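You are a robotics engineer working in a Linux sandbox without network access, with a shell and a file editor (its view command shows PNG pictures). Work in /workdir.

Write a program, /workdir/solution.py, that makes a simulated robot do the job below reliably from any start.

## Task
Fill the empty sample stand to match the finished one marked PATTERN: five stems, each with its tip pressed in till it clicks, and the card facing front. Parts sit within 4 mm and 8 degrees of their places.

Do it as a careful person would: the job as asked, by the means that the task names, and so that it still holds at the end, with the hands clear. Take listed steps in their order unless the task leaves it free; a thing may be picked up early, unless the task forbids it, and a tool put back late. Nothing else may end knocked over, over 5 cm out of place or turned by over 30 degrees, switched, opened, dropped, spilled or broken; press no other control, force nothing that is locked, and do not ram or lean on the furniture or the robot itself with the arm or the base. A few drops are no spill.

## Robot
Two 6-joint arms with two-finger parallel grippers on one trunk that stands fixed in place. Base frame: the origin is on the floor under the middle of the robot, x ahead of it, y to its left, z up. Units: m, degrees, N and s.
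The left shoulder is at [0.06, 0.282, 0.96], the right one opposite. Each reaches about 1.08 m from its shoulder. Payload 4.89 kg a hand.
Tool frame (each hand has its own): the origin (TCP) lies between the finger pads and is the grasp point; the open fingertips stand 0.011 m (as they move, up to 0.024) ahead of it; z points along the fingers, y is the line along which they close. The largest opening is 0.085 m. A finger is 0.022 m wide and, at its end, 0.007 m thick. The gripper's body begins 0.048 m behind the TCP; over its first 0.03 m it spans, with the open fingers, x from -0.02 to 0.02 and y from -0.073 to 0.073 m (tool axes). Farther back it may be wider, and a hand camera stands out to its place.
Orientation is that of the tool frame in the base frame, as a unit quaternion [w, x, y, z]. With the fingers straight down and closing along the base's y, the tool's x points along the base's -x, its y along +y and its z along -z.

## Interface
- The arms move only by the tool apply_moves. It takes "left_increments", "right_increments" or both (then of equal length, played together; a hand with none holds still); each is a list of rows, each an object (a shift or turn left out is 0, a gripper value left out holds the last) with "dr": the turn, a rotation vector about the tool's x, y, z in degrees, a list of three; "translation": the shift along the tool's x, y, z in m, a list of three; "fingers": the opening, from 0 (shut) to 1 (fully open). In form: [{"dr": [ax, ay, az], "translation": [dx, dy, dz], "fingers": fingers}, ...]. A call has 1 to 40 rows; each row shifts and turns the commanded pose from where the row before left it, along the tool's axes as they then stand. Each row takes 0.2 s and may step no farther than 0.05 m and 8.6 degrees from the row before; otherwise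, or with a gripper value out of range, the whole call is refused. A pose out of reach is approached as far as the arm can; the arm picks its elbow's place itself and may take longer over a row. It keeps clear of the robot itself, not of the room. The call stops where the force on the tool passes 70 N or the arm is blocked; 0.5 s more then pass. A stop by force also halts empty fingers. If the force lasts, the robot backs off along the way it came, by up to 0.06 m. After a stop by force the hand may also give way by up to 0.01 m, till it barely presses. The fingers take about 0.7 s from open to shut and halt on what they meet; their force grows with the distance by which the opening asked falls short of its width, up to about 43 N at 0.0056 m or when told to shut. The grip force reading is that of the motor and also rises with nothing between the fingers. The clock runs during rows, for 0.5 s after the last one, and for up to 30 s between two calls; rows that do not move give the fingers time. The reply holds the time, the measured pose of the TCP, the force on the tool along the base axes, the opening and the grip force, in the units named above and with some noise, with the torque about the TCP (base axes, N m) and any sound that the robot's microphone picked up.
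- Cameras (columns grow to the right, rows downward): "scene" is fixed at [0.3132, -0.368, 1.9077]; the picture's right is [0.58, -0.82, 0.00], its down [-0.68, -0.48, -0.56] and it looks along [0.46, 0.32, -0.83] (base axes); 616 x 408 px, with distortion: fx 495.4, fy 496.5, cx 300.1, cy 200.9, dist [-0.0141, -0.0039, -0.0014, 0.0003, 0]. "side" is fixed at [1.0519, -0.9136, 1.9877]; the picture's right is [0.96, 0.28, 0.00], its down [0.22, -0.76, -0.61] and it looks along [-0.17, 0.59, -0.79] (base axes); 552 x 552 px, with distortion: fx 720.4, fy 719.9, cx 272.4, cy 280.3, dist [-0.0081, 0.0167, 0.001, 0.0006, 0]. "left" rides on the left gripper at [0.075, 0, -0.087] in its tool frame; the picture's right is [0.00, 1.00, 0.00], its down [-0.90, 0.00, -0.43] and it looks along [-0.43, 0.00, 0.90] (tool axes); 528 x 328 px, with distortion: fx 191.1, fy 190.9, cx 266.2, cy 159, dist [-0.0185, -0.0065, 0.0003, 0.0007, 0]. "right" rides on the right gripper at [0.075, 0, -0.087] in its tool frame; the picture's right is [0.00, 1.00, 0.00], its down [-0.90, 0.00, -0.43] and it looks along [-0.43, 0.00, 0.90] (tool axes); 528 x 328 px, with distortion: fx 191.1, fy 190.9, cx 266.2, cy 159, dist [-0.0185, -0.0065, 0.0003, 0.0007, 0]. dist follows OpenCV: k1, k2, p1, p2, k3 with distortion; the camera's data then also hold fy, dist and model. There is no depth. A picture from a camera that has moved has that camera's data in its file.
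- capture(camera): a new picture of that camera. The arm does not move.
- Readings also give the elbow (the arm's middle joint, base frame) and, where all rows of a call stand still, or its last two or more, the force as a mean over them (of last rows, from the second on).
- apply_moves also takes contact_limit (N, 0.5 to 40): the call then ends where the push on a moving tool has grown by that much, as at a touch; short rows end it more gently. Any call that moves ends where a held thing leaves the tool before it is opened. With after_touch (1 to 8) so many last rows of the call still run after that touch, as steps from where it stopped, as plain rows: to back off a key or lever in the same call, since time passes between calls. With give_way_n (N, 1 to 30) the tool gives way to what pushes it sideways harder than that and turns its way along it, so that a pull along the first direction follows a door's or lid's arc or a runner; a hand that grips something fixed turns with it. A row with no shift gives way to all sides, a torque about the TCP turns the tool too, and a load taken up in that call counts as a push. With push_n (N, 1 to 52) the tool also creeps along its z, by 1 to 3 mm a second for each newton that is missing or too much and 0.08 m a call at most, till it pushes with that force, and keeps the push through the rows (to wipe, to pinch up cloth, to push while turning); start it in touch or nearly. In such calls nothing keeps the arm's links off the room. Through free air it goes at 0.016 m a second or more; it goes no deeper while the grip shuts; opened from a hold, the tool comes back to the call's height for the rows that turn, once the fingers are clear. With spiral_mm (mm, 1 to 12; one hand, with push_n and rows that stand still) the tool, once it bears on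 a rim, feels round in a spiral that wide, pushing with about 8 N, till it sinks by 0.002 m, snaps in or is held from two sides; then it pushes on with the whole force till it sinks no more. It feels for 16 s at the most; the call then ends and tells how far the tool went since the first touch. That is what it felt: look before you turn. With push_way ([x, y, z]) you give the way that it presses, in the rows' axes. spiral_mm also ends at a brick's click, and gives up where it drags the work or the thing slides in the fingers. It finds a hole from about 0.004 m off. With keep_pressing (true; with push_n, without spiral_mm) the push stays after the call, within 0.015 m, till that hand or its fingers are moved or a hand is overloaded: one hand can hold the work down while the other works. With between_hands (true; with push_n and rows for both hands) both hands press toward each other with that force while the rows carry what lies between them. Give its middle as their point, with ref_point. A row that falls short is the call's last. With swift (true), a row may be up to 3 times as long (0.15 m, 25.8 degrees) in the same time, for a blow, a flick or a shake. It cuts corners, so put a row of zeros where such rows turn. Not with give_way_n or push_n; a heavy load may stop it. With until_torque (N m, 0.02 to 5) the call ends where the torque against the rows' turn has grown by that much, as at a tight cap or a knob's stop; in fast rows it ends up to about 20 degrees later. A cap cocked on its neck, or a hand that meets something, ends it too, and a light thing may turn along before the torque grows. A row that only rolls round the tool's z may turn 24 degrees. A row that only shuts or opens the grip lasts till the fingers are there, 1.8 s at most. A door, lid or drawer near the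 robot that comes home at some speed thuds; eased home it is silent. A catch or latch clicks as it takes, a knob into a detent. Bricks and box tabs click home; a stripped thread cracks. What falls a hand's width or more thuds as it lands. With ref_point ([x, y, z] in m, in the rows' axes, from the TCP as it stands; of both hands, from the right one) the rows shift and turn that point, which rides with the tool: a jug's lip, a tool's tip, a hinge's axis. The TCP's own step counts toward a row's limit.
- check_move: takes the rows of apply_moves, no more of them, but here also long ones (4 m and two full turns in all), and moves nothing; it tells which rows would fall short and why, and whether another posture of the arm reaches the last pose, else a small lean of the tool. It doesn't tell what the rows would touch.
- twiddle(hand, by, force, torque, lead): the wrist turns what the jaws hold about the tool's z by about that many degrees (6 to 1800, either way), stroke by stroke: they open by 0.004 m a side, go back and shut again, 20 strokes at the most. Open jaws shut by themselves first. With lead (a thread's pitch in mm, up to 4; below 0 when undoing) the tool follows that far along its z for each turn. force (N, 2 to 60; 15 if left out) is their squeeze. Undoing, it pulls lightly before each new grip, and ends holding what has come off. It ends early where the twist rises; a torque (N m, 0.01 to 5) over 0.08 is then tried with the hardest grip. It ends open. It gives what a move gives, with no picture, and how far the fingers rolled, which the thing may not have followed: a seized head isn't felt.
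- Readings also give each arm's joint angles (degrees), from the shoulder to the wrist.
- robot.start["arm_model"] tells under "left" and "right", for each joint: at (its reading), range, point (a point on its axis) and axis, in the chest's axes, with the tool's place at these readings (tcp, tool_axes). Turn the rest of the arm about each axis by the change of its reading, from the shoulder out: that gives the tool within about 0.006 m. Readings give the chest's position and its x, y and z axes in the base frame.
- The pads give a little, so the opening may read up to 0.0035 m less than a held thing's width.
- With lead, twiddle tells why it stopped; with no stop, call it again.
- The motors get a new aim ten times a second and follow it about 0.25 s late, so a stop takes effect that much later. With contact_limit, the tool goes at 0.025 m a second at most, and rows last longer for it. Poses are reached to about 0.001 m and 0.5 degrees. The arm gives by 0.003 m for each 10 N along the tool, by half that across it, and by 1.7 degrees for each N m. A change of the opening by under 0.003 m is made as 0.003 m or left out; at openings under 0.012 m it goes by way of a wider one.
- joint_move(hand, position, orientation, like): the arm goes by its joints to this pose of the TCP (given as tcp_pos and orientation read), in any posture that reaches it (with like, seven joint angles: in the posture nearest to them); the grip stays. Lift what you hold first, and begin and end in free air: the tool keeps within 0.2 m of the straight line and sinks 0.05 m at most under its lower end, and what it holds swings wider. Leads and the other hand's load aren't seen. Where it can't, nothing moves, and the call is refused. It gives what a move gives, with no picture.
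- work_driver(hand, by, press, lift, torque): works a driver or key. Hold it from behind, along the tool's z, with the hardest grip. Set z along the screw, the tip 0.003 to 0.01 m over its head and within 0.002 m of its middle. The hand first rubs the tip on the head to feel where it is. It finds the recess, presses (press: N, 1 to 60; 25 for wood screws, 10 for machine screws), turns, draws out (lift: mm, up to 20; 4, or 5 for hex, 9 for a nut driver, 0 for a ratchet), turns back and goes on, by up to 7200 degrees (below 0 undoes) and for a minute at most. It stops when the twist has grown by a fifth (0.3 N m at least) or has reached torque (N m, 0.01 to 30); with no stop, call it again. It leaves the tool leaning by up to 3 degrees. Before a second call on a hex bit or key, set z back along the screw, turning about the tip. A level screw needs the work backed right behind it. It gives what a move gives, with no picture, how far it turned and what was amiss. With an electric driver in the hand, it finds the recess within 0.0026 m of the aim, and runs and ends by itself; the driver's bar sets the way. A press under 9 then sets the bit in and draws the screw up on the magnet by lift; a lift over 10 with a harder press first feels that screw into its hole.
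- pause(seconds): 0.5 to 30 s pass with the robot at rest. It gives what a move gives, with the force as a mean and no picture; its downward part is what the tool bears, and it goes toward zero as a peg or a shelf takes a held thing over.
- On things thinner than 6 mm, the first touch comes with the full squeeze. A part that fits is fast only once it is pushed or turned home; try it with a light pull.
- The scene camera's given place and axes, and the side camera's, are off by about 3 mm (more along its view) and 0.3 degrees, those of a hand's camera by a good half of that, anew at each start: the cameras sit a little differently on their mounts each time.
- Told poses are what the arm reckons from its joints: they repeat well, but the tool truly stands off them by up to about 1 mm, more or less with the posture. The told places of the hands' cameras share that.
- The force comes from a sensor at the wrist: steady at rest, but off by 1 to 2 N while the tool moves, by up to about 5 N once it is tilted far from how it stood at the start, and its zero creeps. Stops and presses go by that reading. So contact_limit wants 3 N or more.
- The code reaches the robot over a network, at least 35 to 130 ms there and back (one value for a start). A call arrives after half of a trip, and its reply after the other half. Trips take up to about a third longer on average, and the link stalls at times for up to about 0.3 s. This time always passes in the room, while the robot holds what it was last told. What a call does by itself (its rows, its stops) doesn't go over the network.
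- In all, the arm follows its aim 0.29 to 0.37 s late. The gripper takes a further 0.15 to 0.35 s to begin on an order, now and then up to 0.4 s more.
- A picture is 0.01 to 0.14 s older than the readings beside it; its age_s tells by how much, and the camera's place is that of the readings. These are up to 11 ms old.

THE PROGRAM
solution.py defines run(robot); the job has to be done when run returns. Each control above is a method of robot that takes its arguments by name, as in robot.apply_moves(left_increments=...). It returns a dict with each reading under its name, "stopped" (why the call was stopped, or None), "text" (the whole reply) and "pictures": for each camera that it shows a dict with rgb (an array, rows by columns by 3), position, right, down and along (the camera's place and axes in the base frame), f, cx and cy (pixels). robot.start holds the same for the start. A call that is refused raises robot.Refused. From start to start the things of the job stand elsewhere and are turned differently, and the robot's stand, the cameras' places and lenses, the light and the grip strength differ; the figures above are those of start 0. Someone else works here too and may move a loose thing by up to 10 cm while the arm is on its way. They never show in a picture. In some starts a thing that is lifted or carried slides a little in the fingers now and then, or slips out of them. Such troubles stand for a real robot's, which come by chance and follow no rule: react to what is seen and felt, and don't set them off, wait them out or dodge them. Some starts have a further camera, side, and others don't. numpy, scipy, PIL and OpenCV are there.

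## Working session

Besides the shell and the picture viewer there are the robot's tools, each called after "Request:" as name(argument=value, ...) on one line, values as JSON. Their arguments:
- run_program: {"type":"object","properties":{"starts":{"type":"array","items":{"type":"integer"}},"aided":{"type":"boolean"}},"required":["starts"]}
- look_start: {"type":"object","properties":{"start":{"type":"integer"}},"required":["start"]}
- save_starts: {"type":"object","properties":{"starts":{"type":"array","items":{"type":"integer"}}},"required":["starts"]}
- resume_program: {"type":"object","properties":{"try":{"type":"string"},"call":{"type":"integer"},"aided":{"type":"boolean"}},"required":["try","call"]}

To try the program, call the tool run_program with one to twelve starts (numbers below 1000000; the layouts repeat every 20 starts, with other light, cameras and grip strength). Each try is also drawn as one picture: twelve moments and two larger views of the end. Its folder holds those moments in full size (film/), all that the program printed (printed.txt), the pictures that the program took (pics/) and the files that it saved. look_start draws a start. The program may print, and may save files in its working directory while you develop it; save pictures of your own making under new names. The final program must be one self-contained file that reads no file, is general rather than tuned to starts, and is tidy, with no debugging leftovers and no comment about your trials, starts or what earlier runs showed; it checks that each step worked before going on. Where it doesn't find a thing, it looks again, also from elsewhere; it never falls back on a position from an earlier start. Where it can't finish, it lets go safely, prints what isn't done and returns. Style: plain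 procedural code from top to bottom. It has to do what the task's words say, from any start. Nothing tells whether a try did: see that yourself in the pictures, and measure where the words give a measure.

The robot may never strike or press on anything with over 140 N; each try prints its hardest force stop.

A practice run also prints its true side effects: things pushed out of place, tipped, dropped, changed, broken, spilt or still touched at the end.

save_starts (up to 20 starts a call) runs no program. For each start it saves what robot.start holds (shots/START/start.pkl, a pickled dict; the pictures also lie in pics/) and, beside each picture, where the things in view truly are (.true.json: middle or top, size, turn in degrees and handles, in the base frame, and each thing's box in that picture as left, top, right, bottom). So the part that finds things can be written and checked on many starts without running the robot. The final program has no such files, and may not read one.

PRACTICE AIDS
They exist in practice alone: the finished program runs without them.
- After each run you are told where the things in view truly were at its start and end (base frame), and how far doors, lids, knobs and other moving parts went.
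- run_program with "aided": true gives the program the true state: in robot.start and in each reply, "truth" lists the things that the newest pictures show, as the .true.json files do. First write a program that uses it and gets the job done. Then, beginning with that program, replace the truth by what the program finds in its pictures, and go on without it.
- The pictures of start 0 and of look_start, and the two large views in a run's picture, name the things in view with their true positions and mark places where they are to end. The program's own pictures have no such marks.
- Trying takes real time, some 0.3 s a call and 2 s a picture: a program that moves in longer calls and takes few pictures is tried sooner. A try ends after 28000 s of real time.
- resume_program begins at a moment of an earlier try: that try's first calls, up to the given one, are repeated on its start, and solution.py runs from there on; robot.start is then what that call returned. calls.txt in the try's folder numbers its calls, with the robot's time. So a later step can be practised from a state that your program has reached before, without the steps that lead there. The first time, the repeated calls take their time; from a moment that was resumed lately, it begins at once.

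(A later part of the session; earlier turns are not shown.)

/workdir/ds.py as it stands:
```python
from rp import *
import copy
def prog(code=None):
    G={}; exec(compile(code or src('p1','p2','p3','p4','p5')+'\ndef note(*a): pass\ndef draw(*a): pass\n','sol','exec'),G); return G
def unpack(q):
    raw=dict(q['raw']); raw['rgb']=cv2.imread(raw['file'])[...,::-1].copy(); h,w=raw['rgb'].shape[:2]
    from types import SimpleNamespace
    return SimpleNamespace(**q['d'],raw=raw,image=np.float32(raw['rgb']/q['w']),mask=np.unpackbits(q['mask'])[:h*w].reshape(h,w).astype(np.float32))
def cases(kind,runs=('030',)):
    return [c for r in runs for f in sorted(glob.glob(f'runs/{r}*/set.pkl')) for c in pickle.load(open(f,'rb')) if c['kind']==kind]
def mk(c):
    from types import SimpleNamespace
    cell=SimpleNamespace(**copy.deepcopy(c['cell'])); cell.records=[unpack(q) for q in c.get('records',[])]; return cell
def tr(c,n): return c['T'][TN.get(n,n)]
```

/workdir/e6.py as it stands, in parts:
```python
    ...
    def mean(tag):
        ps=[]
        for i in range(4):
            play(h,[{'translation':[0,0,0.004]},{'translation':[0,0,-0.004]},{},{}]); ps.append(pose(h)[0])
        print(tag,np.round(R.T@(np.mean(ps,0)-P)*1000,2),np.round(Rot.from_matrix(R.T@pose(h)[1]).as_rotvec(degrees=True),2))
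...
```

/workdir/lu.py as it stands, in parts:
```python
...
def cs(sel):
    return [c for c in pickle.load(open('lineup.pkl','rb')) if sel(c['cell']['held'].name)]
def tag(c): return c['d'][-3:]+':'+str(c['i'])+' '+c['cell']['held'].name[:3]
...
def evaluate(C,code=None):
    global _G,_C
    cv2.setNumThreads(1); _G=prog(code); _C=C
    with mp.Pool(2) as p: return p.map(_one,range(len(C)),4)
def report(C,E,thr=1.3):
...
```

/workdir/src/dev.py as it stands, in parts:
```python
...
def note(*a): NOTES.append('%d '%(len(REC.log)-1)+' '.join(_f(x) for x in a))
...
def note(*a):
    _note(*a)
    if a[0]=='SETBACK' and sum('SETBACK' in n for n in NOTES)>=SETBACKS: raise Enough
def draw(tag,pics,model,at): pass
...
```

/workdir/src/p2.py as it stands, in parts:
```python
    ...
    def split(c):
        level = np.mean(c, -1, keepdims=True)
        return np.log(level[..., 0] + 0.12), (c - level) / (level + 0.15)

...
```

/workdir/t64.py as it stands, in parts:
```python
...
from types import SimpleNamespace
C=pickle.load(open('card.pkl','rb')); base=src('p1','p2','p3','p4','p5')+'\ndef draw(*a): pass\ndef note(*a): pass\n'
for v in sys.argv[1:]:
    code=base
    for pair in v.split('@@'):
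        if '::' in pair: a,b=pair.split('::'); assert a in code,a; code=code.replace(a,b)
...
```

```bash
cd /workdir; export OMP_NUM_THREADS=1 OPENBLAS_NUM_THREADS=1; cat > t78.py <<'E'
from lu import *
import lu
e0=lu.errs
def errs(G,c,st):
    e=e0(G,c,st)
    if e:
        n=st['cell'].held.name; d=[]
        for k in range(0,st['i']-1,2):
            ax=G['compose'](st['P'][k].pose,st['cell'].held.grip)[1][:,2]; d.append((np.degrees(np.arccos(min(ax[2],1))),c['Ts'][k][TN.get(n,n)]['tilt']))
        e['tilt']=np.array(d)
    return e
lu.errs=errs
C=cs(lambda n:'stem' not in n and n!='card'); base=src('p1','p2','p3','p4','p5')+'\ndef note(*a): pass\ndef draw(*a): pass\n'
for ed in sys.argv[1:]:
    code=base
    for x in ed.split('||'):
        if x!='-': a,b=x.split('::'); assert a in code,a; code=code.replace(a,b)
    E=evaluate(C,code); print('==',ed); report(C,E,1.9)
    D=np.array([abs(e['tilt'][:,0]-e['tilt'][:,1]).max() for e in E if e]); D=D[D<90]
    print('tilt err rms',np.sqrt((D**2).mean()).round(2),[(tag(c),e['tilt'].round().tolist()) for c,e in zip(C,E) if e and 5<abs(e['tilt'][:,0]-e['tilt'][:,1]).max()<90])
E
python3 t78.py - 'for angle in span(20, 4)::for angle in span(24, 4 if name == "card" else 8)' 'for angle in span(20, 4)::for angle in span(24, 4 if name == "card" else 8)||0.001, 2, 2, 0.01)::0.001, 4, 2, 0.01)' | cut -c1-900
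```

```text
== -
199:233 sil right err [ 0.  -0.7] held [ 0.7  0.  -2.2] goal [0.6 0.7] plan [ 1.  -0.5 -1.9] reg [0.  0.2 0.6] 6 
191:259 sil right err [1.8 1. ] held [1.3 0.1 0.4] goal [-0.5 -0.9] plan [ 2.1 -0.2 -2.4] reg [-0.1  0.4  0.3] 6 
192:493 ste right err [ 0.2 -0.7] held [ 0.1 -0.4 -2.8] goal [-0.   0.3] plan [0.6 0.2 0.2] reg [-0.   0.1  0.5] 6 
193:299 ste right err [-0.5  0.2] held [-0.7 -0.1 -3.5] goal [-0.2 -0.3] plan [ 0.4 -0.7 -0.3] reg [-0.6 -0.2  0.3] 6 
195:179 mas right err [-0.  0.] held [ 0.1 -0.2 -7.2] goal [ 0.1 -0.2] plan [ 0.6 -0.5 -8.7] reg [-1.3  0.3 -0.6] 6 
195:247 mas right err [0.4 0.6] held [-1.4  0.7 -6.9] goal [-1.8  0.1] plan [ 0.   0.4 -9. ] reg [0.5 0.8 0.4] 6 
210:261 sil right err [-0.7 -0.4] held [-1.4 -0.1  3. ] goal [-0.7  0.3] plan [ 2.2 -0.1  1.4] reg [-0.2  0.2 -0.3] 6 
214:214 sil right err [-0.4 -0.3] held [-1.9 -0.7  2.3] goal [-1.4 -0.4] plan [ 1.9 -0.8  0.4] reg [-1.1  0.2 -0.3] 6 
239:236 sil right err [-0.7  1.2] held [-1.2  1.  -2.6] goal [-0.5 -0.1] plan [3.  0.3 0.4] reg [-0.7  0.3 -0.5] 6 
239:421 lip right err [-0.1 -0.1] held [-1.3  0.2  2.3] goal [-1.2  0.3] plan [1.7 0.1 1.3] reg [ 0.2 -0.   0.4] 8 
241:295 mas left err [ 0.1 -0.8] held [ 0.4 -1.2  4.9] goal [ 0.2 -0.4] plan [-0.3 -0.4  5.2] reg [0.9 0.4 0.8] 6 
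241:402 ste right err [0.4 1.3] held [-0.8  0.3 -2.7] goal [-1.1 -1. ] plan [ 1.4 -0.3 -0.3] reg [-0.2  0.   0.2] 6 
245:311 sil right err [-0.3  0.5] held [-1.8  0.   2.4] goal [-1.6 -0.4] plan [ 3.5 -0.   1.7] reg [-1.   0.4 -0.5] 6 
245:344 ste right err [ 1.8 -1. ] held [-0.2 -0.6  1.4] goal [-2.   0.3] plan [ 2.  -0.6  0.9] reg [-0.6  0.2 -0.2] 6 
mascara brush   36 rms [0.44 0.62 1.19 1.91 0.66 1.78 0.91 0.73] mean [ 0.1 -0.2  0.2  1.8 -0.2 -1.  -0.6  0. ]
silicone tip    36 rms [0.75 0.6  1.44 1.73 0.54 1.24 0.86 0.65] mean [-0.  -0.1  1.1  1.5 -0.   0.1 -0.4  0.2]
lip brush       37 rms [0.52 0.6  0.86 1.57 0.72 1.19 0.92 0.73] mean [ 0.1 -0.3  0.4  1.3 -0.3 -0.2 -0.3  0.2]
flocked tip     33 rms [0.65 0.69 0.92 1.53 0.61 0.69 0.67 0.7 ] mean [ 0.4 -0.3  0.5  0.5 -0.3  0.  -0.4  0. ]
steel ball tip  34 rms [0.6  0.69 1.15 1.19 0.63 0.64 0.83 0.6 ] mean [ 0.1 -0.4  0.   0.4 -0.1  0.  -0.2  0.2]
tilt err rms 2.24 [('186:200 sil', [[3.0, 8.0], [3.0, 7.0], [2.0, 7.0]]), ('199:233 sil', [[0.0, 7.0], [1.0, 6.0], [2.0, 4.0]]), ('192:568 lip', [[2.0, 7.0], [2.0, 7.0], [0.0, 7.0]]), ('197:238 sil', [[4.0, 12.0], [4.0, 12.0], [1.0, 11.0]]), ('197:321 sil', [[3.0, 10.0], [3.0, 10.0], [2.0, 12.0], [0.0, 10.0]]), ('212:208 sil', [[0.0, 7.0], [0.0, 6.0], [5.0, 1.0]]), ('239:236 sil', [[0.0, 7.0], [1.0, 7.0], [1.0, 7.0]]), ('239:421 lip', [[8.0, 0.0], [8.0, 1.0], [8.0, 2.0], [4.0, 5.0]]), ('244:201 sil', [[3.0, 8.0], [3.0, 7.0], [1.0, 6.0]])]
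== for angle in span(20, 4)::for angle in span(24, 4 if name == "card" else 8)
199:233 sil right err [ 0.  -0.7] held [ 0.7  0.  -2.2] goal [0.6 0.7] plan [ 1.  -0.5 -1.9] reg [0.  0.2 0.6] 6 
191:259 sil right err [1.8 1. ] held [1.3 0.1 0.4] goal [-0.5 -0.9] plan [ 2.1 -0.2 -2.4] reg [-0.1  0.4  0.3] 6 
192:493 ste right err [ 0.2 -0.7] held [ 0.1 -0.4 -2.8] goal [-0.   0.3] plan [0.6 0.2 0.2] reg [-0.   0.1  0.5] 6 
193:299 ste right err [-0.5  0.2] held [-0.7 -0.1 -3.5] goal [-0.2 -0.3] plan [ 0.4 -0.7 -0.3] reg [-0.6 -0.2  0.3] 6 
195:179 mas right err [-0.  0.] held [ 0.1 -0.2 -7.2] goal [ 0.1 -0.2] plan [ 0.6 -0.5 -8.7] reg [-1.3  0.3 -0.6] 6 
195:247 mas right err [0.4 0.6] held [-1.4  0.7 -6.9] goal [-1.8  0.1] plan [ 0.   0.4 -9. ] reg [0.5 0.8 0.4] 6 
210:261 sil right err [-1.1 -0.4] held [-1.8 -0.1  3.1] goal [-0.7  0.3] plan [ 2.2 -0.1  1.4] reg [-0.2  0.2 -0.3] 6 
214:214 sil right err [-0.4 -0.3] held [-1.9 -0.7  2.3] goal [-1.4 -0.4] plan [ 1.9 -0.8  0.4] reg [-1.1  0.2 -0.3] 6 
239:236 sil right err [-0.7  1.2] held [-1.2  1.  -2.6] goal [-0.5 -0.1] plan [3.  0.3 0.4] reg [-0.7  0.3 -0.5] 6 
239:421 lip right err [-0.3 -0.1] held [-1.4  0.3  2.1] goal [-1.2  0.3] plan [1.7 0.1 1.3] reg [ 0.2 -0.   0.4] 8 
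241:295 mas left err [ 0.1 -0.8] held [ 0.4 -1.2  4.9] goal [ 0.2 -0.4] plan [-0.3 -0.4  5.2] reg [0.9 0.4 0.8] 6 
241:402 ste right err [0.4 1.3] held [-0.8  0.3 -2.7] goal [-1.1 -1. ] plan [ 1.4 -0.3 -0.3] reg [-0.2  0.   0.2] 6 
245:311 sil right err [-0.3  0.5] held [-1.8  0.   2.4] goal [-1.6 -0.4] plan [ 3.5 -0.   1.7] reg [-1.   0.4 -0.5] 6 
245:344 ste right err [ 1.8 -1. ] held [-0.2 -0.6  1.4] goal [-2.   0.3] plan [ 2.  -0.6  0.9] reg [-0.6  0.2 -0.2] 6 
mascara brush   36 rms [0.43 0.61 1.19 1.91 0.65 1.77 0.91 0.73] mean [ 0.1 -0.2  0.2  1.8 -0.2 -1.  -0.6  0. ]
silicone tip    36 rms [0.75 0.63 1.46 1.73 0.54 1.24 0.86 0.65] mean [-0.  -0.1  1.1  1.5 -0.   0.1 -0.4  0.2]
lip brush       37 rms [0.57 0.61 0.81 1.54 0.71 1.2  0.92 0.73] mean [ 0.1 -0.2  0.4  1.  -0.2 -0.1 -0.3  0.2]
flocked tip     33 rms [0.63 0.69 0.91 1.53 0.61 0.69 0.67 0.7 ] mean [ 0.3 -0.4  0.5  0.5 -0.3  0.  -0.4  0. ]
steel ball tip  34 rms [0.61 0.69 1.15 1.19 0.63 0.64 0.83 0.6 ] mean [ 0.1 -0.4  0.   0.4 -0.1  0.  -0.2  0.2]
tilt err rms 2.13 [('186:200 sil', [[3.0, 8.0], [3.0, 7.0], [2.0, 7.0]]), ('199:233 sil', [[0.0, 7.0], [1.0, 6.0], [2.0, 4.0]]), ('192:568 lip', [[2.0, 7.0], [2.0, 7.0], [0.0, 7.0]]), ('197:238 sil', [[4.0, 12.0], [4.0, 12.0], [1.0, 11.0]]), ('197:321 sil', [[3.0, 10.0], [3.0, 10.0], [2.0, 12.0], [0.0, 10.0]]), ('212:208 sil', [[0.0, 7.0], [0.0, 6.0], [5.0, 1.0]]), ('239:236 sil', [[0.0, 7.0], [1.0, 7.0], [1.0, 7.0]]), ('244:201 sil', [[3.0, 8.0], [3.0, 7.0], [1.0, 6.0]])]
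== for angle in span(20, 4)::for angle in span(24, 4 if name == "card" else 8)||0.001, 2, 2, 0.01)::0.001, 4, 2, 0.01)
199:233 sil right err [ 0.1 -0.7] held [ 0.8  0.  -2.1] goal [0.6 0.7] plan [ 1.  -0.5 -1.9] reg [0.  0.2 0.6] 6 
191:259 sil right err [1.7 1. ] held [1.3 0.  0.4] goal [-0.5 -0.9] plan [ 2.1 -0.2 -2.4] reg [-0.1  0.4  0.3] 6 
192:493 ste right err [ 0.2 -0.8] held [ 0.1 -0.5 -2.9] goal [-0.   0.3] plan [0.6 0.2 0.2] reg [-0.   0.1  0.5] 6 
195:179 mas right err [-0.  0.] held [ 0.1 -0.2 -7.2] goal [ 0.1 -0.2] plan [ 0.6 -0.5 -8.7] reg [-1.3  0.3 -0.6] 6 
195:247 mas right err [0.4 0.5] held [-1.5  0.6 -6.6] goal [-1.8  0.1] plan [ 0.   0.4 -9. ] reg [0.5 0.8 0.4] 6 
210:261 sil right err [-1.1 -0.4] held [-1.8 -0.1  3.1] goal [-0.7  0.3] plan [ 2.2 -0.1  1.4] reg [-0.2  0.2 -0.3] 6 
214:214 sil right err [-0.5 -0.3] held [-1.9 -0.7  2.3] goal [-1.4 -0.4] plan [ 1.9 -0.8  0.4] reg [-1.1  0.2 -0.3] 6 
239:236 sil right err [-0.6  1.2] held [-1.1  1.  -2.6] goal [-0.5 -0.1] plan [3.  0.3 0.4] reg [-0.7  0.3 -0.5] 6 
239:421 lip right err [-0.2 -0.1] held [-1.4  0.3  2.1] goal [-1.2  0.3] plan [1.7 0.1 1.3] reg [ 0.2 -0.   0.4] 8 
241:295 mas left err [ 0.1 -0.8] held [ 0.4 -1.2  4.9] goal [ 0.2 -0.4] plan [-0.3 -0.4  5.2] reg [0.9 0.4 0.8] 6 
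241:402 ste right err [0.3 1.5] held [-0.8  0.5 -2.5] goal [-1.1 -1. ] plan [ 1.4 -0.3 -0.3] reg [-0.2  0.   0.2] 6 
245:311 sil right err [-0.3  0.5] held [-1.8  0.1  2.4] goal [-1.6 -0.4] plan [ 3.5 -0.   1.7] reg [-1.   0.4 -0.5] 6 
mascara brush   36 rms [0.43 0.6  1.18 1.91 0.65 1.77 0.91 0.73] mean [ 0.1 -0.2  0.2  1.8 -0.2 -1.  -0.6  0. ]
silicone tip    36 rms [0.75 0.59 1.43 1.73 0.54 1.28 0.86 0.65] mean [-0.  -0.1  1.1  1.5 -0.   0.1 -0.4  0.2]
lip brush       37 rms [0.57 0.6  0.81 1.54 0.71 1.19 0.92 0.73] mean [ 0.1 -0.1  0.4  1.  -0.2 -0.1 -0.3  0.2]
flocked tip     33 rms [0.63 0.69 0.91 1.53 0.61 0.69 0.67 0.7 ] mean [ 0.4 -0.3  0.5  0.5 -0.3  0.  -0.4  0. ]
steel ball tip  34 rms [0.6  0.7  1.02 1.16 0.64 0.64 0.83 0.6 ] mean [ 0.1 -0.4  0.1  0.5 -0.1  0.  -0.2  0.2]
tilt err rms 1.98 [('199:233 sil', [[1.0, 7.0], [1.0, 6.0], [1.0, 4.0]]), ('192:568 lip', [[1.0, 7.0], [1.0, 7.0], [0.0, 7.0]]), ('197:238 sil', [[4.0, 12.0], [4.0, 12.0], [2.0, 11.0]]), ('197:321 sil', [[2.0, 10.0], [2.0, 10.0], [2.0, 12.0], [0.0, 10.0]]), ('239:236 sil', [[0.0, 7.0], [1.0, 7.0], [1.0, 7.0]])]
```

```bash
cd /workdir; ls; wc -l src/*.py; cat mk.sh; cat ed1.py; cat src/p1*.py
```

```text
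a2.py
a3.py
base0.py
card.pkl
cl.py
ds.py
dump.py
dv.py
e1.py
e10.py
e11.py
e2.py
e3.py
e4.py
e40.py
e41.py
e42.py
e43.py
e44.py
e45.py
e46.py
e5.py
e50.py
e51.py
e52.py
e53.py
e54.py
e6.py
e7.py
e8.py
e9.py
ed1.py
est.py
ev.py
exp0.py
first.pkl
fit0.py
fs.py
grab.py
grab2.py
h2.py
h3.py
h4.py
hv.py
lib0.py
lineup.pkl
lu.py
lv.py
lying.pkl
mk.sh
mkset.log
mkset.py
nt.sh
pics
pk.py
pv.py
r41.pkl
rp.py
runs
shots
sk.py
sol030.py
solution.py
src
src_old1
src_old2
src_old3
src_old4
src_old5
src_old6
src_old7
src_old8
start0
t1.py
t10.py
t11.py
t12.py
t13.py
t14.py
t15.py
t16.py
t17.py
t17b.py
t18.py
t19.py
t2.py
t20.py
t21.py
t22.py
t23.py
t24.py
t25.py
t26.py
t27.py
t28.py
t29.py
t3.py
t30.py
t31.py
t32.py
t33.py
t34.py
t35.py
t36.py
t37.py
t38.py
t4.py
t40.py
t41.py
t42.py
t43.py
t44.py
t45.py
t46.py
t47.py
t48.py
t49.py
t5.py
t50.py
t51.py
t52.py
t53.py
t54.pkl
t54.py
t55.py
t56.py
t56x.py
t57.py
t58.py
t59.py
t6.py
t60.py
t61.py
t62.py
t63.py
t64.py
t65.py
t66.py
t67.py
t68.py
t69.py
t7.py
t70.py
t71.py
t72.py
t73.py
t74.py
t75.py
t76.out
t76.py
t77.py
t78.py
t8.py
t9.py
tb.py
tt.py
v
w0.py
w1.py
    19 src/c1.py
    22 src/c2.py
    32 src/c3.py
    62 src/dev.py
   305 src/p1.py
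   246 src/p2.py
   489 src/p3.py
   292 src/p4.py
   669 src/p5.py
  2136 total
cd /workdir; cat src/p1.py src/p2.py src/p3.py src/p4.py src/p5.py src/dev.py > solution.py; python3 -c "import ast;ast.parse(open(\"solution.py\").read())"; wc -l solution.py
import re
def _p(f): return f'/workdir/src/{f}.py' if '.' not in f else f
def sub(f,a,b,new):
    f=_p(f); s=open(f).read(); i=s.index(a); j=s.index(b,i) if b else len(s); open(f,'w').write(s[:i]+new+s[j:])
def rep(f,a,b):
    f=_p(f); s=open(f).read(); assert s.count(a)==1,(f,a,s.count(a)); open(f,'w').write(s.replace(a,b))
"""Fill the empty sample stand to match the one marked PATTERN.

Lengths are in metres and angles in degrees.  A pose is (position, rotation matrix) in the base
frame; a "spot" is (x, y, yaw) of a thing that stands flat on the bench, with its own x pointing
away from the robot.
"""
import functools
import itertools
from types import SimpleNamespace

import cv2
import numpy as np
from scipy.optimize import linear_sum_assignment
from scipy.spatial import cKDTree
from scipy.spatial.transform import Rotation

# ---------------------------------------------------------------- geometry

UP = np.array([0.0, 0.0, 1.0])
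FINGERS_DOWN = np.diag([-1.0, 1.0, -1.0])
BENCH = 0.75
SKYLINE = 0.875


class Setback(Exception):
    """A step did not work out; the job goes on after a fresh look."""


def unit(v):
    return np.asarray(v, float) / max(np.linalg.norm(v), 1e-12)


def turn(axis, degrees=1.0):
    return Rotation.from_rotvec(np.asarray(axis, float) * degrees, degrees=True).as_matrix()


def heading(degrees):
    return np.array([np.cos(np.radians(degrees)), np.sin(np.radians(degrees)), 0.0])


def bearing(v):
    return np.degrees(np.arctan2(v[1], v[0]))


def wrap(degrees):
    return (degrees + 180.0) % 360.0 - 180.0


def swing(a, b):
    """Rotation vector of the shortest turn from direction a to direction b."""
    cross = np.cross(unit(a), unit(b))
    return unit(cross) * np.degrees(np.arctan2(np.linalg.norm(cross), unit(a) @ unit(b)))


def tool(azimuth, tilt, roll=0.0):
    """Fingers down, leaning to point along the azimuth; the camera is on the rear side."""
    return turn(UP, azimuth) @ turn([1, 0, 0], roll) @ turn([0, 1, 0], -tilt) @ FINGERS_DOWN


def on_bench(spot):
    return np.array([spot[0], spot[1], BENCH]), turn(UP, spot[2])


def carry(pose, points):
    return np.asarray(points, float) @ pose[1].T + pose[0]


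def local(pose, points):
    return (np.asarray(points, float) - pose[0]) @ pose[1]


def compose(outer, inner):
    return carry(outer, inner[0]), outer[1] @ inner[1]


def inverse(pose):
    return -pose[0] @ pose[1], pose[1].T


def shifted(pose, by):
    return pose[0] + np.asarray(by, float), pose[1]


def grid(*axes):
    return np.array(list(itertools.product(*axes)), float)


def span(reach, step):
    return np.arange(-round(reach / step), round(reach / step) + 1) * step


def block(x, y, z):
    """Corners of a box given in mm."""
    return grid(x, y, z) / 1000


def lathe(*profile, at=(0, 0)):
    """Points of a convex round body from (height, radius) pairs in mm."""
    return np.array([[at[0] + r * np.cos(a), at[1] + r * np.sin(a), h] for h, r in profile
                     for a in np.arange(24) * np.pi / 12]) / 1000


# ---------------------------------------------------------------- reach and clearance

SIDE = {"left": 1, "right": -1}
OTHER = {"left": "right", "right": "left"}
SHOULDER = {hand: np.array([0.06, side * 0.42, 0.96]) for hand, side in SIDE.items()}
JOINT_LOW = np.array([-165, -90, 14, -60, 20, -170])
JOINT_HIGH = np.array([165, 105, 160, 268, 160, 170])
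FULL_OPENING = 0.085
EMPTY = 0.0008


def wrist_and_pan(hand, pose):
    """The centre of the wrist, and the heading of the plane in which the arm bends."""
    wrist = pose[0] - 0.242 * pose[1][:, 2]
    away = wrist - SHOULDER[hand]
    return wrist, bearing(away) + SIDE[hand] * np.degrees(np.arcsin(0.134 / max(np.hypot(*away[:2]), 0.2)))


def posture(hand, pose):
    """Joint angles and the centres of the wrist's housings, or None if out of reach."""
    side, axes, (wrist, pan) = SIDE[hand], pose[1], wrist_and_pan(hand, pose)
    away = wrist - SHOULDER[hand]
    if np.hypot(*away[:2]) < 0.2:
        return None
    ahead, across = heading(pan), heading(pan + 90)
    link = unit(np.cross(axes[:, 2], across))
    out, high = (away - 0.1 * link) @ ahead, (away - 0.1 * link)[2]
    bend = (out ** 2 + high ** 2 - 0.425 ** 2 - 0.392 ** 2) / (2 * 0.425 * 0.392)
    if abs(bend) >= 1:
        return None
    elbow = np.arccos(bend)
    lift = np.arctan2(out, high) - np.arctan2(0.392 * np.sin(elbow), 0.425 + 0.392 * bend)
    level = np.cross(across, link)
    joints = np.degrees([
        -side * np.radians(pan), lift, elbow, lift + elbow - np.arctan2(-link[2], link @ ahead),
        np.pi / 2 + np.arctan2(side * np.cross(level, axes[:, 2]) @ link, level @ axes[:, 2]),
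        np.arctan2(side * np.cross(link, axes[:, 0]) @ axes[:, 2], -link @ axes[:, 0])])
    if (joints < JOINT_LOW).any() or (joints > JOINT_HIGH).any():
        return None
    housing = wrist - 0.1 * link
    return joints, np.array([wrist, housing, housing + side * 0.134 * across])


def within_reach(hand, pose):
    """The pose, drawn in toward the shoulder as far as it takes to reach it."""
    inward = unit((SHOULDER[hand] - pose[0]) * [1, 1, 0])
    nearer = (shifted(pose, back * inward) for back in np.arange(0, 0.25, 0.005))
    return next((trial for trial in nearer if posture(hand, trial)), pose)


def finger_end(opening):
    """How far the fingertips stand ahead of the TCP."""
    return np.sqrt(0.0571 ** 2 - (opening / 2 - 0.0052) ** 2) - 0.0329


def hand_sections(opening):
    """The gripper as lofts of (z, x from, x to, half width) in mm."""
    end, half = finger_end(opening) * 1000, opening * 500
    return [[(end, -11, 11, half + 8), (end - 5, -11, 11, half + 13), (end - 22, -11, 11, half + 15),
             (end - 25, -17, 17, half + 22), (end - 44, -19, 19, half + 34),
             (-65, -20, 20, 66 + 0.3 * half), (-80, -36, 36, 60), (-95, -39, 39, 42),
             (-200, -42, 42, 42)],
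            [(-79, -58, -30, 26), (-121, -58, -30, 26)],
            [(-79, 40, 104, 15), (-113, 40, 104, 15)]]


@functools.lru_cache(None)
def hand_points(opening):
    """Points on the gripper's surface, in the tool frame."""
    points = []
    for loft in hand_sections(opening):
        for a, b in zip(loft, loft[1:]):
            for z, x0, x1, y in np.linspace(a, b, int((a[0] - b[0]) / 10) + 2):
                xs = np.linspace(x0, x1, int((x1 - x0) / 9) + 2)
                ys = np.linspace(-y, y, int(y / 4.5) + 2)
                points += [block(xs, (-y, y), [z]), block((x0, x1), ys, [z])]
    return np.vstack(points)


def prism(spot, x, y, height):
    """An obstacle on the bench: a box given in mm in the frame of a spot."""
    centre = carry(on_bench(spot), [sum(x) / 2000, sum(y) / 2000, 0])
    return [centre[0], centre[1], *heading(spot[2])[:2], (x[1] - x[0]) / 2000, (y[1] - y[0]) / 2000,
            BENCH + height / 1000]


def distance(points, prisms):
    """Distance from each point to the nearest obstacle; negative inside one."""
    x, y, cos, sin, half_x, half_y, top = np.array(prisms).T
    dx, dy = points[:, :1] - x, points[:, 1:2] - y
    gaps = np.array([abs(dx * cos + dy * sin) - half_x, abs(dy * cos - dx * sin) - half_y,
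                     points[:, 2:] - top])
    return (np.linalg.norm(np.maximum(gaps, 0), axis=0) + np.minimum(gaps.max(0), 0)).min(1)


def clearance(hand, pose, shape, prisms, headroom=0.03):
    """Least gap between the hand and the obstacles; -1 if the pose, or that much above it, is out of reach."""
    arm = posture(hand, pose)
    if arm is None or posture(hand, shifted(pose, headroom * UP)) is None:
        return -1.0
    points = carry(pose, shape)
    return min(distance(points, prisms).min(), points[shape[:, 2] < -0.04, 2].min() - BENCH,
               distance(arm[1], prisms).min() - 0.07, arm[1][:, 2].min() - BENCH - 0.07)


# ---------------------------------------------------------------- motion

def measured(cell, hand):
    w, x, y, z = cell.reading[hand + "_orientation"]
    return np.array(cell.reading[hand + "_tcp_pos"]), Rotation.from_quat([x, y, z, w]).as_matrix()


def opening(cell, hand):
    return float(np.clip(cell.reading[hand + "_opening"], 0, FULL_OPENING))


def load(cell, hand):
    return cell.reading[hand + "_ft_force"][2]


def lean_and_azimuth(axes):
    lean = swing(-UP, axes[:, 2])
    return lean, bearing((turn(lean, -1) @ axes @ FINGERS_DOWN)[:, 0])


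def poses_between(hand, start, goal, step):
    """A straight path on which the wrist rolls the way that keeps it inside its range."""
    (lean0, azimuth0), (lean1, azimuth1) = lean_and_azimuth(start[1]), lean_and_azimuth(goal[1])
    pan0, pan1 = wrist_and_pan(hand, start)[1], wrist_and_pan(hand, goal)[1]
    twist = wrap(azimuth1 - pan1) - wrap(azimuth0 - pan0) + pan1 - pan0
    first, last = posture(hand, start), posture(hand, goal)
    if first and last:
        change = last[0] - first[0]
        twist += 360 * round((SIDE[hand] * (change[5] - change[0]) - twist) / 360)
    count = int(np.ceil(max(np.linalg.norm(goal[0] - start[0]) / step - 1e-3,
                            (np.linalg.norm(lean1 - lean0) + abs(twist)) / 8 - 1e-3, 1)))
    return [(start[0] + (goal[0] - start[0]) * t,
             turn(lean0 + (lean1 - lean0) * t) @ tool(azimuth0 + twist * t, 0))
            for t in np.arange(1, count + 1) / count]


def move(cell, hand, *goals, step=0.03, fingers=None, rest=1, touch=None):
    """Go through the poses in straight lines.  Returns True if a touch ended the move.

    The robot takes rows to 0.1 mm and 0.01 degrees, so the commanded pose is tracked with rows
    that are rounded likewise."""
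    path = [cell.aim[hand]]
    for goal in goals:
        path += poses_between(hand, path[-1], goal, step)
    path = path[1:] + [path[-1]] * rest
    options = {"contact_limit": touch} if touch else {}
    for first in range(0, len(path), 40):
        rows = []
        for position, axes in path[first:first + 40]:
            here, facing = cell.aim[hand]
            shift = np.round((position - here) @ facing, 4)
            spin = np.round(Rotation.from_matrix(facing.T @ axes).as_rotvec(degrees=True), 2)
            cell.aim[hand] = here + facing @ shift, facing @ turn(spin)
            rows.append({"translation": shift.tolist(), "dr": spin.tolist()})
        if fingers is not None:
            rows[0]["fingers"] = min(fingers / FULL_OPENING, 1.0)
        cell.reading = cell.robot.apply_moves(**{hand + "_increments": rows}, **options)
        cell.clicked |= "snap" in str(cell.reading.get("heard"))
        stopped = cell.reading["stopped"]
        if stopped:
            cell.aim[hand] = measured(cell, hand)
        if cell.held and opening(cell, cell.held.hand) < EMPTY:
            name, cell.held = cell.held.name, None
            raise Setback(f"the {name} slipped out of the fingers")
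        if stopped and touch:
            return True
        if stopped:
            raise Setback(f"the {hand} hand's move was cut short: {stopped}")
    return False


def set_fingers(cell, hand, width):
    move(cell, hand, fingers=width)
    return opening(cell, hand)


def travel(cell, hand, goal, fingers=None, aside=(0, 0, 0)):
    """Rise clear of everything on the bench, cross over, and come straight down.  Tells if the goal was reached.

    The crossing goes by way of a point that lies "aside" from the goal."""
    start, shape = cell.aim[hand], hand_points(0)
    if cell.held and cell.held.hand == hand:
        shape = np.vstack([shape, carry(cell.held.grip, np.vstack(SHAPES[cell.held.name]))])
    hang = max(-(shape @ axes[2]).min() for _, axes in [start, *poses_between(hand, start, goal, 1)])
    up, over = (shifted(pose, max(SKYLINE + hang - pose[0][2], 0) * UP) for pose in (start, goal))
    corners = [start, up, *[shifted(over, aside)] * any(aside), over, goal]
    path = [pose for a, b in zip(corners, corners[1:]) for pose in poses_between(hand, a, b, 0.03)]
    move(cell, hand, *(within_reach(hand, pose) for pose in path), step=0.045, fingers=fingers)
    error = measured(cell, hand)[0] - cell.aim[hand][0]
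    cell.aim[hand] = shifted(cell.aim[hand], error if np.linalg.norm(error) > 0.002 else error / 2)
    return np.linalg.norm(cell.aim[hand][0] - goal[0]) < 0.01


def park(cell, hand):
    goal = np.array([0.45, SIDE[hand] * 0.5, 1.0]), tool(0, 0)
    if np.linalg.norm(cell.aim[hand][0] - goal[0]) > 0.01:
        travel(cell, hand, goal)
```

```bash
cd /workdir; cat src/p2*.py
```

```text
# ---------------------------------------------------------------- pictures

def picture(cell, hand, raw):
    """A hand camera's picture, with its hand's pose and with colours relative to the bench's."""
    place, mount = cell.mounts[hand]
    axes = np.array([raw["right"], raw["down"], raw["along"]], float)
    facing = axes.T @ mount
    pose = np.array(raw["position"], float) - facing @ place, facing
    pic = SimpleNamespace(hand=hand, raw=raw, axes=axes, pose=pose, image=raw["rgb"].astype(np.float32),
                          eye=carry(pose, place + cell.lens_shift[hand]))
    pic.mask = open_view(pic, finger_bodies(pose, opening(cell, hand)), 1)
    points = grid(np.arange(*cell.area[:2], 0.005), np.arange(*cell.area[2:], 0.005), [BENCH])
    pixels = project(pic, points[ground(cell, points) == BENCH])
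    bare = pic.mask * open_view(pic, [body for name in cell.spots for body in bodies_of(cell, name, cell.spots[name])])
    colours = sample(pic.image, pixels)[sample(bare, pixels) > 0.99]
    if len(colours) > 100:
        ranked = colours[np.argsort(colours.sum(1))]
        cell.white[hand] = ranked[int(0.55 * len(ranked)):int(0.8 * len(ranked))].mean(0)
    pic.image /= cell.white[hand]
    return pic


def take(cell, hand):
    return picture(cell, hand, cell.robot.capture(camera=hand)["pictures"][hand])


def pads(end, width, half=11, thick=8):
    return [block((-half, half), (s * width * 500, s * (width * 500 + thick)),
                  (end * 1000 - 37.5, end * 1000)) for s in (-1, 1)]


def finger_bodies(pose, width):
    """Convex bodies that cover the two fingers."""
    end, half = finger_end(width) * 1000, width * 500
    bodies = pads(end / 1000, width, 10.3)
    for s in (-1, 1):
        bodies.append(block((-11, 10), (s * (half + 7), s * (half + 15)), (end - 50, end - 12)))
        bodies.append(np.vstack([block((-17, 17), (s * (half + 4), s * (half + 23)), [end - 30]),
                                 block((-19, 14), (s * 3, s * 72), [-62])]))
    bodies.append(block((-20, 14), (-45, 45), (-62, -48)))
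    return [carry(pose, body) for body in bodies]


def flatten(pic, points):
    seen = (points - pic.eye) @ pic.axes.T
    return seen[..., :2] / np.maximum(seen[..., 2:], 1e-3)


def project(pic, points):
    x, y = np.moveaxis(np.clip(flatten(pic, points), -2.5, 2.5), -1, 0)
    k1, k2, p1, p2, k3 = pic.raw["dist"]
    r2 = x * x + y * y
    gain = 1 + np.minimum(r2, 3) * (k1 + np.minimum(r2, 3) * (k2 + np.minimum(r2, 3) * k3))
    return np.stack([pic.raw["f"] * (x * gain + 2 * p1 * x * y + p2 * (r2 + 2 * x * x)) + pic.raw["cx"],
                     pic.raw["fy"] * (y * gain + p1 * (r2 + 2 * y * y) + 2 * p2 * x * y) + pic.raw["cy"]],
                    -1) - 0.5


def sample(image, pixels):
    """Bilinear look-up; zero outside the picture."""
    flat = np.asarray(pixels, np.float32).reshape(-1, 2)
    padded = np.pad(flat, ((0, -len(flat) % 1024 + 1024), (0, 0))).reshape(-1, 1024, 2)
    values = cv2.remap(image, padded[..., 0], padded[..., 1], cv2.INTER_LINEAR)
    return values.reshape(-1, *image.shape[2:])[:len(flat)].reshape(pixels.shape[:-1] + image.shape[2:])


def blur(image, sigma):
    return cv2.GaussianBlur(image, (0, 0), sigma)


def open_view(pic, bodies, margin=2):
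    """Mask of the pixels that the bodies don't cover."""
    mask = np.ones(pic.image.shape[:2], np.uint8)
    for body in bodies:
        if ((body - pic.eye) @ pic.axes[2]).min() > 0.005:
            cv2.fillConvexPoly(mask, cv2.convexHull(np.round(project(pic, body)).astype(np.int32)), 0)
    size = np.ones((2 * margin + 1,) * 2, np.uint8)
    return cv2.erode(mask, size, borderValue=0).astype(np.float32)


def changes(view, empty):
    """The view with only what has come into it since the empty picture was taken."""
    gain = np.median((view.image + 0.05) / (empty.image + 0.05), axis=(0, 1))
    return SimpleNamespace(**{**vars(view), "image": view.image - gain * empty.image, "backdrop": empty.image})


def close_up(pic, point):
    """The part of a picture round a point, as an ideal camera that looks straight there would see it.

    Its "grain" holds the doubled direction of the edge at each pixel, and the mask; "glints" marks round
    highlights, "dots" whatever is small and much brighter than its surroundings."""
    along = unit(point - pic.eye)
    right = unit(np.cross(pic.axes[1], along))
    axes, focal = np.array([right, np.cross(along, right), along]), 1.25 * pic.raw["f"]
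    columns, rows = np.meshgrid(np.arange(200) - 99.5, np.arange(200) - 99.5)
    pixels = project(pic, pic.eye + np.dstack([columns / focal, rows / focal, np.ones_like(rows)]) @ axes)
    image, mask = sample(pic.image, pixels), sample(pic.mask, pixels)
    down, across = np.gradient(blur(image, 1), axis=(0, 1))
    grain = ((across + 1j * down) ** 2).sum(-1) / ((across ** 2 + down ** 2).sum(-1) + 0.015 ** 2)
    (yy, xy), (_, xx) = map(np.gradient, np.gradient(blur(image.mean(-1), 2.0)))
    glints = np.tanh(np.maximum(-(xx + yy) / 2 - np.hypot((xx - yy) / 2, xy), 0) / 0.014)
    dots = np.tanh(cv2.morphologyEx(image.mean(-1), cv2.MORPH_TOPHAT, np.ones((9, 9))) / 0.3) * mask
    return SimpleNamespace(eye=pic.eye, axes=axes, raw=dict(f=focal, fy=focal, cx=100, cy=100, dist=[0] * 5),
                           image=image, mask=mask, glints=blur(cv2.dilate(glints, np.ones((5, 5))), 1), dots=dots,
                           grain=np.float32(np.dstack([grain.real, grain.imag, mask])))


def nearness(pic, points):
    """A weight that favours the pictures taken from close by."""
    return (0.3 / np.linalg.norm(points - pic.eye, axis=-1)) ** 4


def likeness(colours, wanted, shade=0.35, tint=0.12):
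    """1 where the colours are the wanted one, falling to 0; shading counts less than hue."""
    def split(c):
        level = np.mean(c, -1, keepdims=True)
        return np.log(level[..., 0] + 0.12), (c - level) / (level + 0.15)

    (level, hue), (level0, hue0) = split(colours), split(np.array(wanted))
    slack = tint + 0.25 * np.linalg.norm(hue0, axis=-1)
    return np.exp(-0.5 * ((level - level0) ** 2 / shade ** 2 + ((hue - hue0) ** 2).sum(-1) / slack ** 2))


# ---------------------------------------------------------------- fitting models to edges

def outline(pic, bodies):
    """Points along the silhouettes of convex bodies, as weights on the bodies' stacked corners.

    Returns the two corner indices and the fraction for each point, and its normal in the picture.
    Points that another body covers are left out."""
    corners = np.vstack(bodies)
    flat = flatten(pic, corners) * pic.raw["f"]
    firsts = np.cumsum([0] + [len(body) for body in bodies])
    hulls = [a + cv2.convexHull(flat[a:b].astype(np.float32), returnPoints=False)[:, 0]
             for a, b in zip(firsts, firsts[1:])]
    found = []
    for hull in hulls:
        after = np.roll(hull, -1)
        run = np.r_[0, np.cumsum(np.linalg.norm(flat[after] - flat[hull], axis=1))]
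        count = int(np.clip(run[-1] / 1.5, 8, 300))
        along = (np.arange(count) + 0.5) * run[-1] / count
        i = np.clip(np.searchsorted(run, along) - 1, 0, len(hull) - 1)
        a, b, part = hull[i], after[i], (along - run[i]) / (run[i + 1] - run[i] + 1e-12)
        at = flat[a] + (flat[b] - flat[a]) * part[:, None]
        keep = np.ones(count, bool)
        for other in hulls:
            if other is not hull:
                edge = flat[np.roll(other, -1)] - flat[other]
                out = edge[:, ::-1] * [1, -1] / (np.linalg.norm(edge, axis=1, keepdims=True) + 1e-12)
                keep &= ((at[:, None] - flat[other]) * out).sum(-1).max(1) > 0.7
        found.append((a[keep], b[keep], part[keep]))
    a, b, part = (np.concatenate(column) for column in zip(*found))
    edge = flat[b] - flat[a]
    return a, b, part[:, None], edge[:, ::-1] * [1, -1] / (np.linalg.norm(edge, axis=1)[:, None] + 1e-12)


def edge_offsets(pic, pixels, normals, reach):
    """Distance in pixels along each normal to the strongest near edge, and its strength."""
    steps = np.arange(-reach - 1, reach + 1.01, 0.5)
    line = pixels[:, None] + steps[:, None] * normals[:, None]
    tangent = (normals[:, ::-1] * [1, -1])[:, None]
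    profile = sum(sample(pic.image, line + k * tangent) for k in (-0.8, 0, 0.8)) / 3
    slope = np.linalg.norm(profile[:, 2:] - profile[:, :-2], axis=-1)
    peak = (slope[:, 1:-1] >= slope[:, 2:]) & (slope[:, 1:-1] >= slope[:, :-2])
    best = np.argmax(peak * slope[:, 1:-1] * np.exp(-0.85 * (steps[2:-2] / reach) ** 2), 1)
    rows = np.arange(len(slope))
    before, at, after = (slope[rows, best + k] for k in range(3))
    finer = 0.25 * np.clip((before - after) / np.minimum(before - 2 * at + after, -1e-6), -1, 1)
    return steps[2:-2][best] + finer, at * peak[rows, best]


def fit(pics, model, guess, spread, reaches=(3, 2, 1.5, 1.5), contrast=0.1):
    """Adjust the numbers of model(numbers, pic) -> bodies till the outlines lie on edges.

    Returns the numbers and the share of the visible outline that has an edge under it."""
    guess, spread = np.array(guess, float), np.array(spread, float)
    numbers = guess
    for reach in reaches:
        slopes, offsets, weights = [], [], []
        for pic in pics:
            a, b, part, normals = outline(pic, model(numbers, pic))
            pixels = []
            for trial in [numbers, *(numbers + np.diag(spread) / 100)]:
                corners = np.vstack(model(trial, pic))
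                pixels.append(project(pic, corners[a] * (1 - part) + corners[b] * part))
            seen = sample(pic.mask, pixels[0]) > 0.99
            offset, strength = edge_offsets(pic, pixels[0], normals, reach)
            slopes.append(100 * ((np.array(pixels[1:]) - pixels[0]) * normals).sum(-1).T[seen])
            offsets.append(offset[seen])
            weights.append(np.minimum(strength[seen] / contrast, 1) ** 2)
        slopes, offsets, weights = np.vstack(slopes), np.concatenate(offsets), np.concatenate(weights)
        if len(offsets) < 8:
            return guess, 0.0
        step = np.zeros(len(guess))
        for scale in (reach, reach / 2, reach / 3, max(reach / 4, 0.4)):
            trust = weights / (1 + ((offsets - slopes @ step) / scale) ** 2) ** 2
            step = np.linalg.solve(slopes.T @ (slopes * trust[:, None]) + np.eye(len(guess)) / 2,
                                   slopes.T @ (trust * offsets) + (guess - numbers) / spread / 2)
        numbers = numbers + step * spread
    return numbers, float(np.mean(weights * (abs(offsets - slopes @ step) < 0.7)))


def edge_scores(pics, bodies, shifts, contrast=0.1):
    """For each shift of the bodies, how well their outlines meet edges (0 to 1)."""
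    total, count = np.zeros(len(shifts)), np.zeros(len(shifts))
    corners = np.vstack(bodies)
    for pic in pics:
        a, b, part, normals = outline(pic, bodies)
        pixels = project(pic, corners[a] * (1 - part) + corners[b] * part + shifts[:, None])
        smooth = blur(pic.image, 0.7)
        step = sample(smooth, pixels + 0.7 * normals) - sample(smooth, pixels - 0.7 * normals)
        seen = sample(pic.mask, pixels) > 0.99
        total += (np.tanh(np.linalg.norm(step, axis=-1) / (2 * contrast)) * seen).sum(1)
        count += seen.sum(1)
    return total / np.maximum(count, 0.5 * count.max() + 10)


def agreement(views, bodies, shifts):
    """For each shift of the bodies, how well their outlines follow the grain of the close-ups (-1 to 1)."""
    total, count = np.zeros(len(shifts)), np.zeros(len(shifts))
    corners = np.vstack(bodies)
    for view in views:
        a, b, part, normals = outline(view, bodies)
        pixels = project(view, corners[a] * (1 - part) + corners[b] * part + shifts[:, None])
        (cos, sin, seen), (x, y) = np.moveaxis(sample(view.grain, pixels), -1, 0), normals.T
        total += (seen * (cos * (x * x - y * y) + sin * 2 * x * y)).sum(1)
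        count += seen.sum(1)
    return total / np.maximum(count, 0.5 * count.max() + 10)


def calibrate(cell, hand, pics):
    """Find the camera's true place on the hand from the open fingers in its pictures."""
    bare = [SimpleNamespace(**{**vars(pic), "mask": open_view(pic, finger_bodies(pic.pose, FULL_OPENING)[2:], 1)})
            for pic in pics]
    shape = pads(0.0099, FULL_OPENING, 9.1)
    steps = span(0.005, 0.001)
    shifts = grid(steps, steps, 2 * steps) @ cell.mounts[hand][1]
    scores = sum(edge_scores([pic], [carry(pic.pose, pad) for pad in shape], -shifts @ pic.pose[1].T, 0.25)
                 for pic in bare)
    shift, _ = fit(bare, lambda n, pic: [carry(pic.pose, pad - n) for pad in shape],
                   shifts[scores.argmax()], [0.003] * 3, contrast=0.2)
    cell.lens_shift[hand] = cell.lens_shift[hand] + shift
    for pic in pics:
        pic.eye = pic.eye + pic.pose[1] @ shift
```

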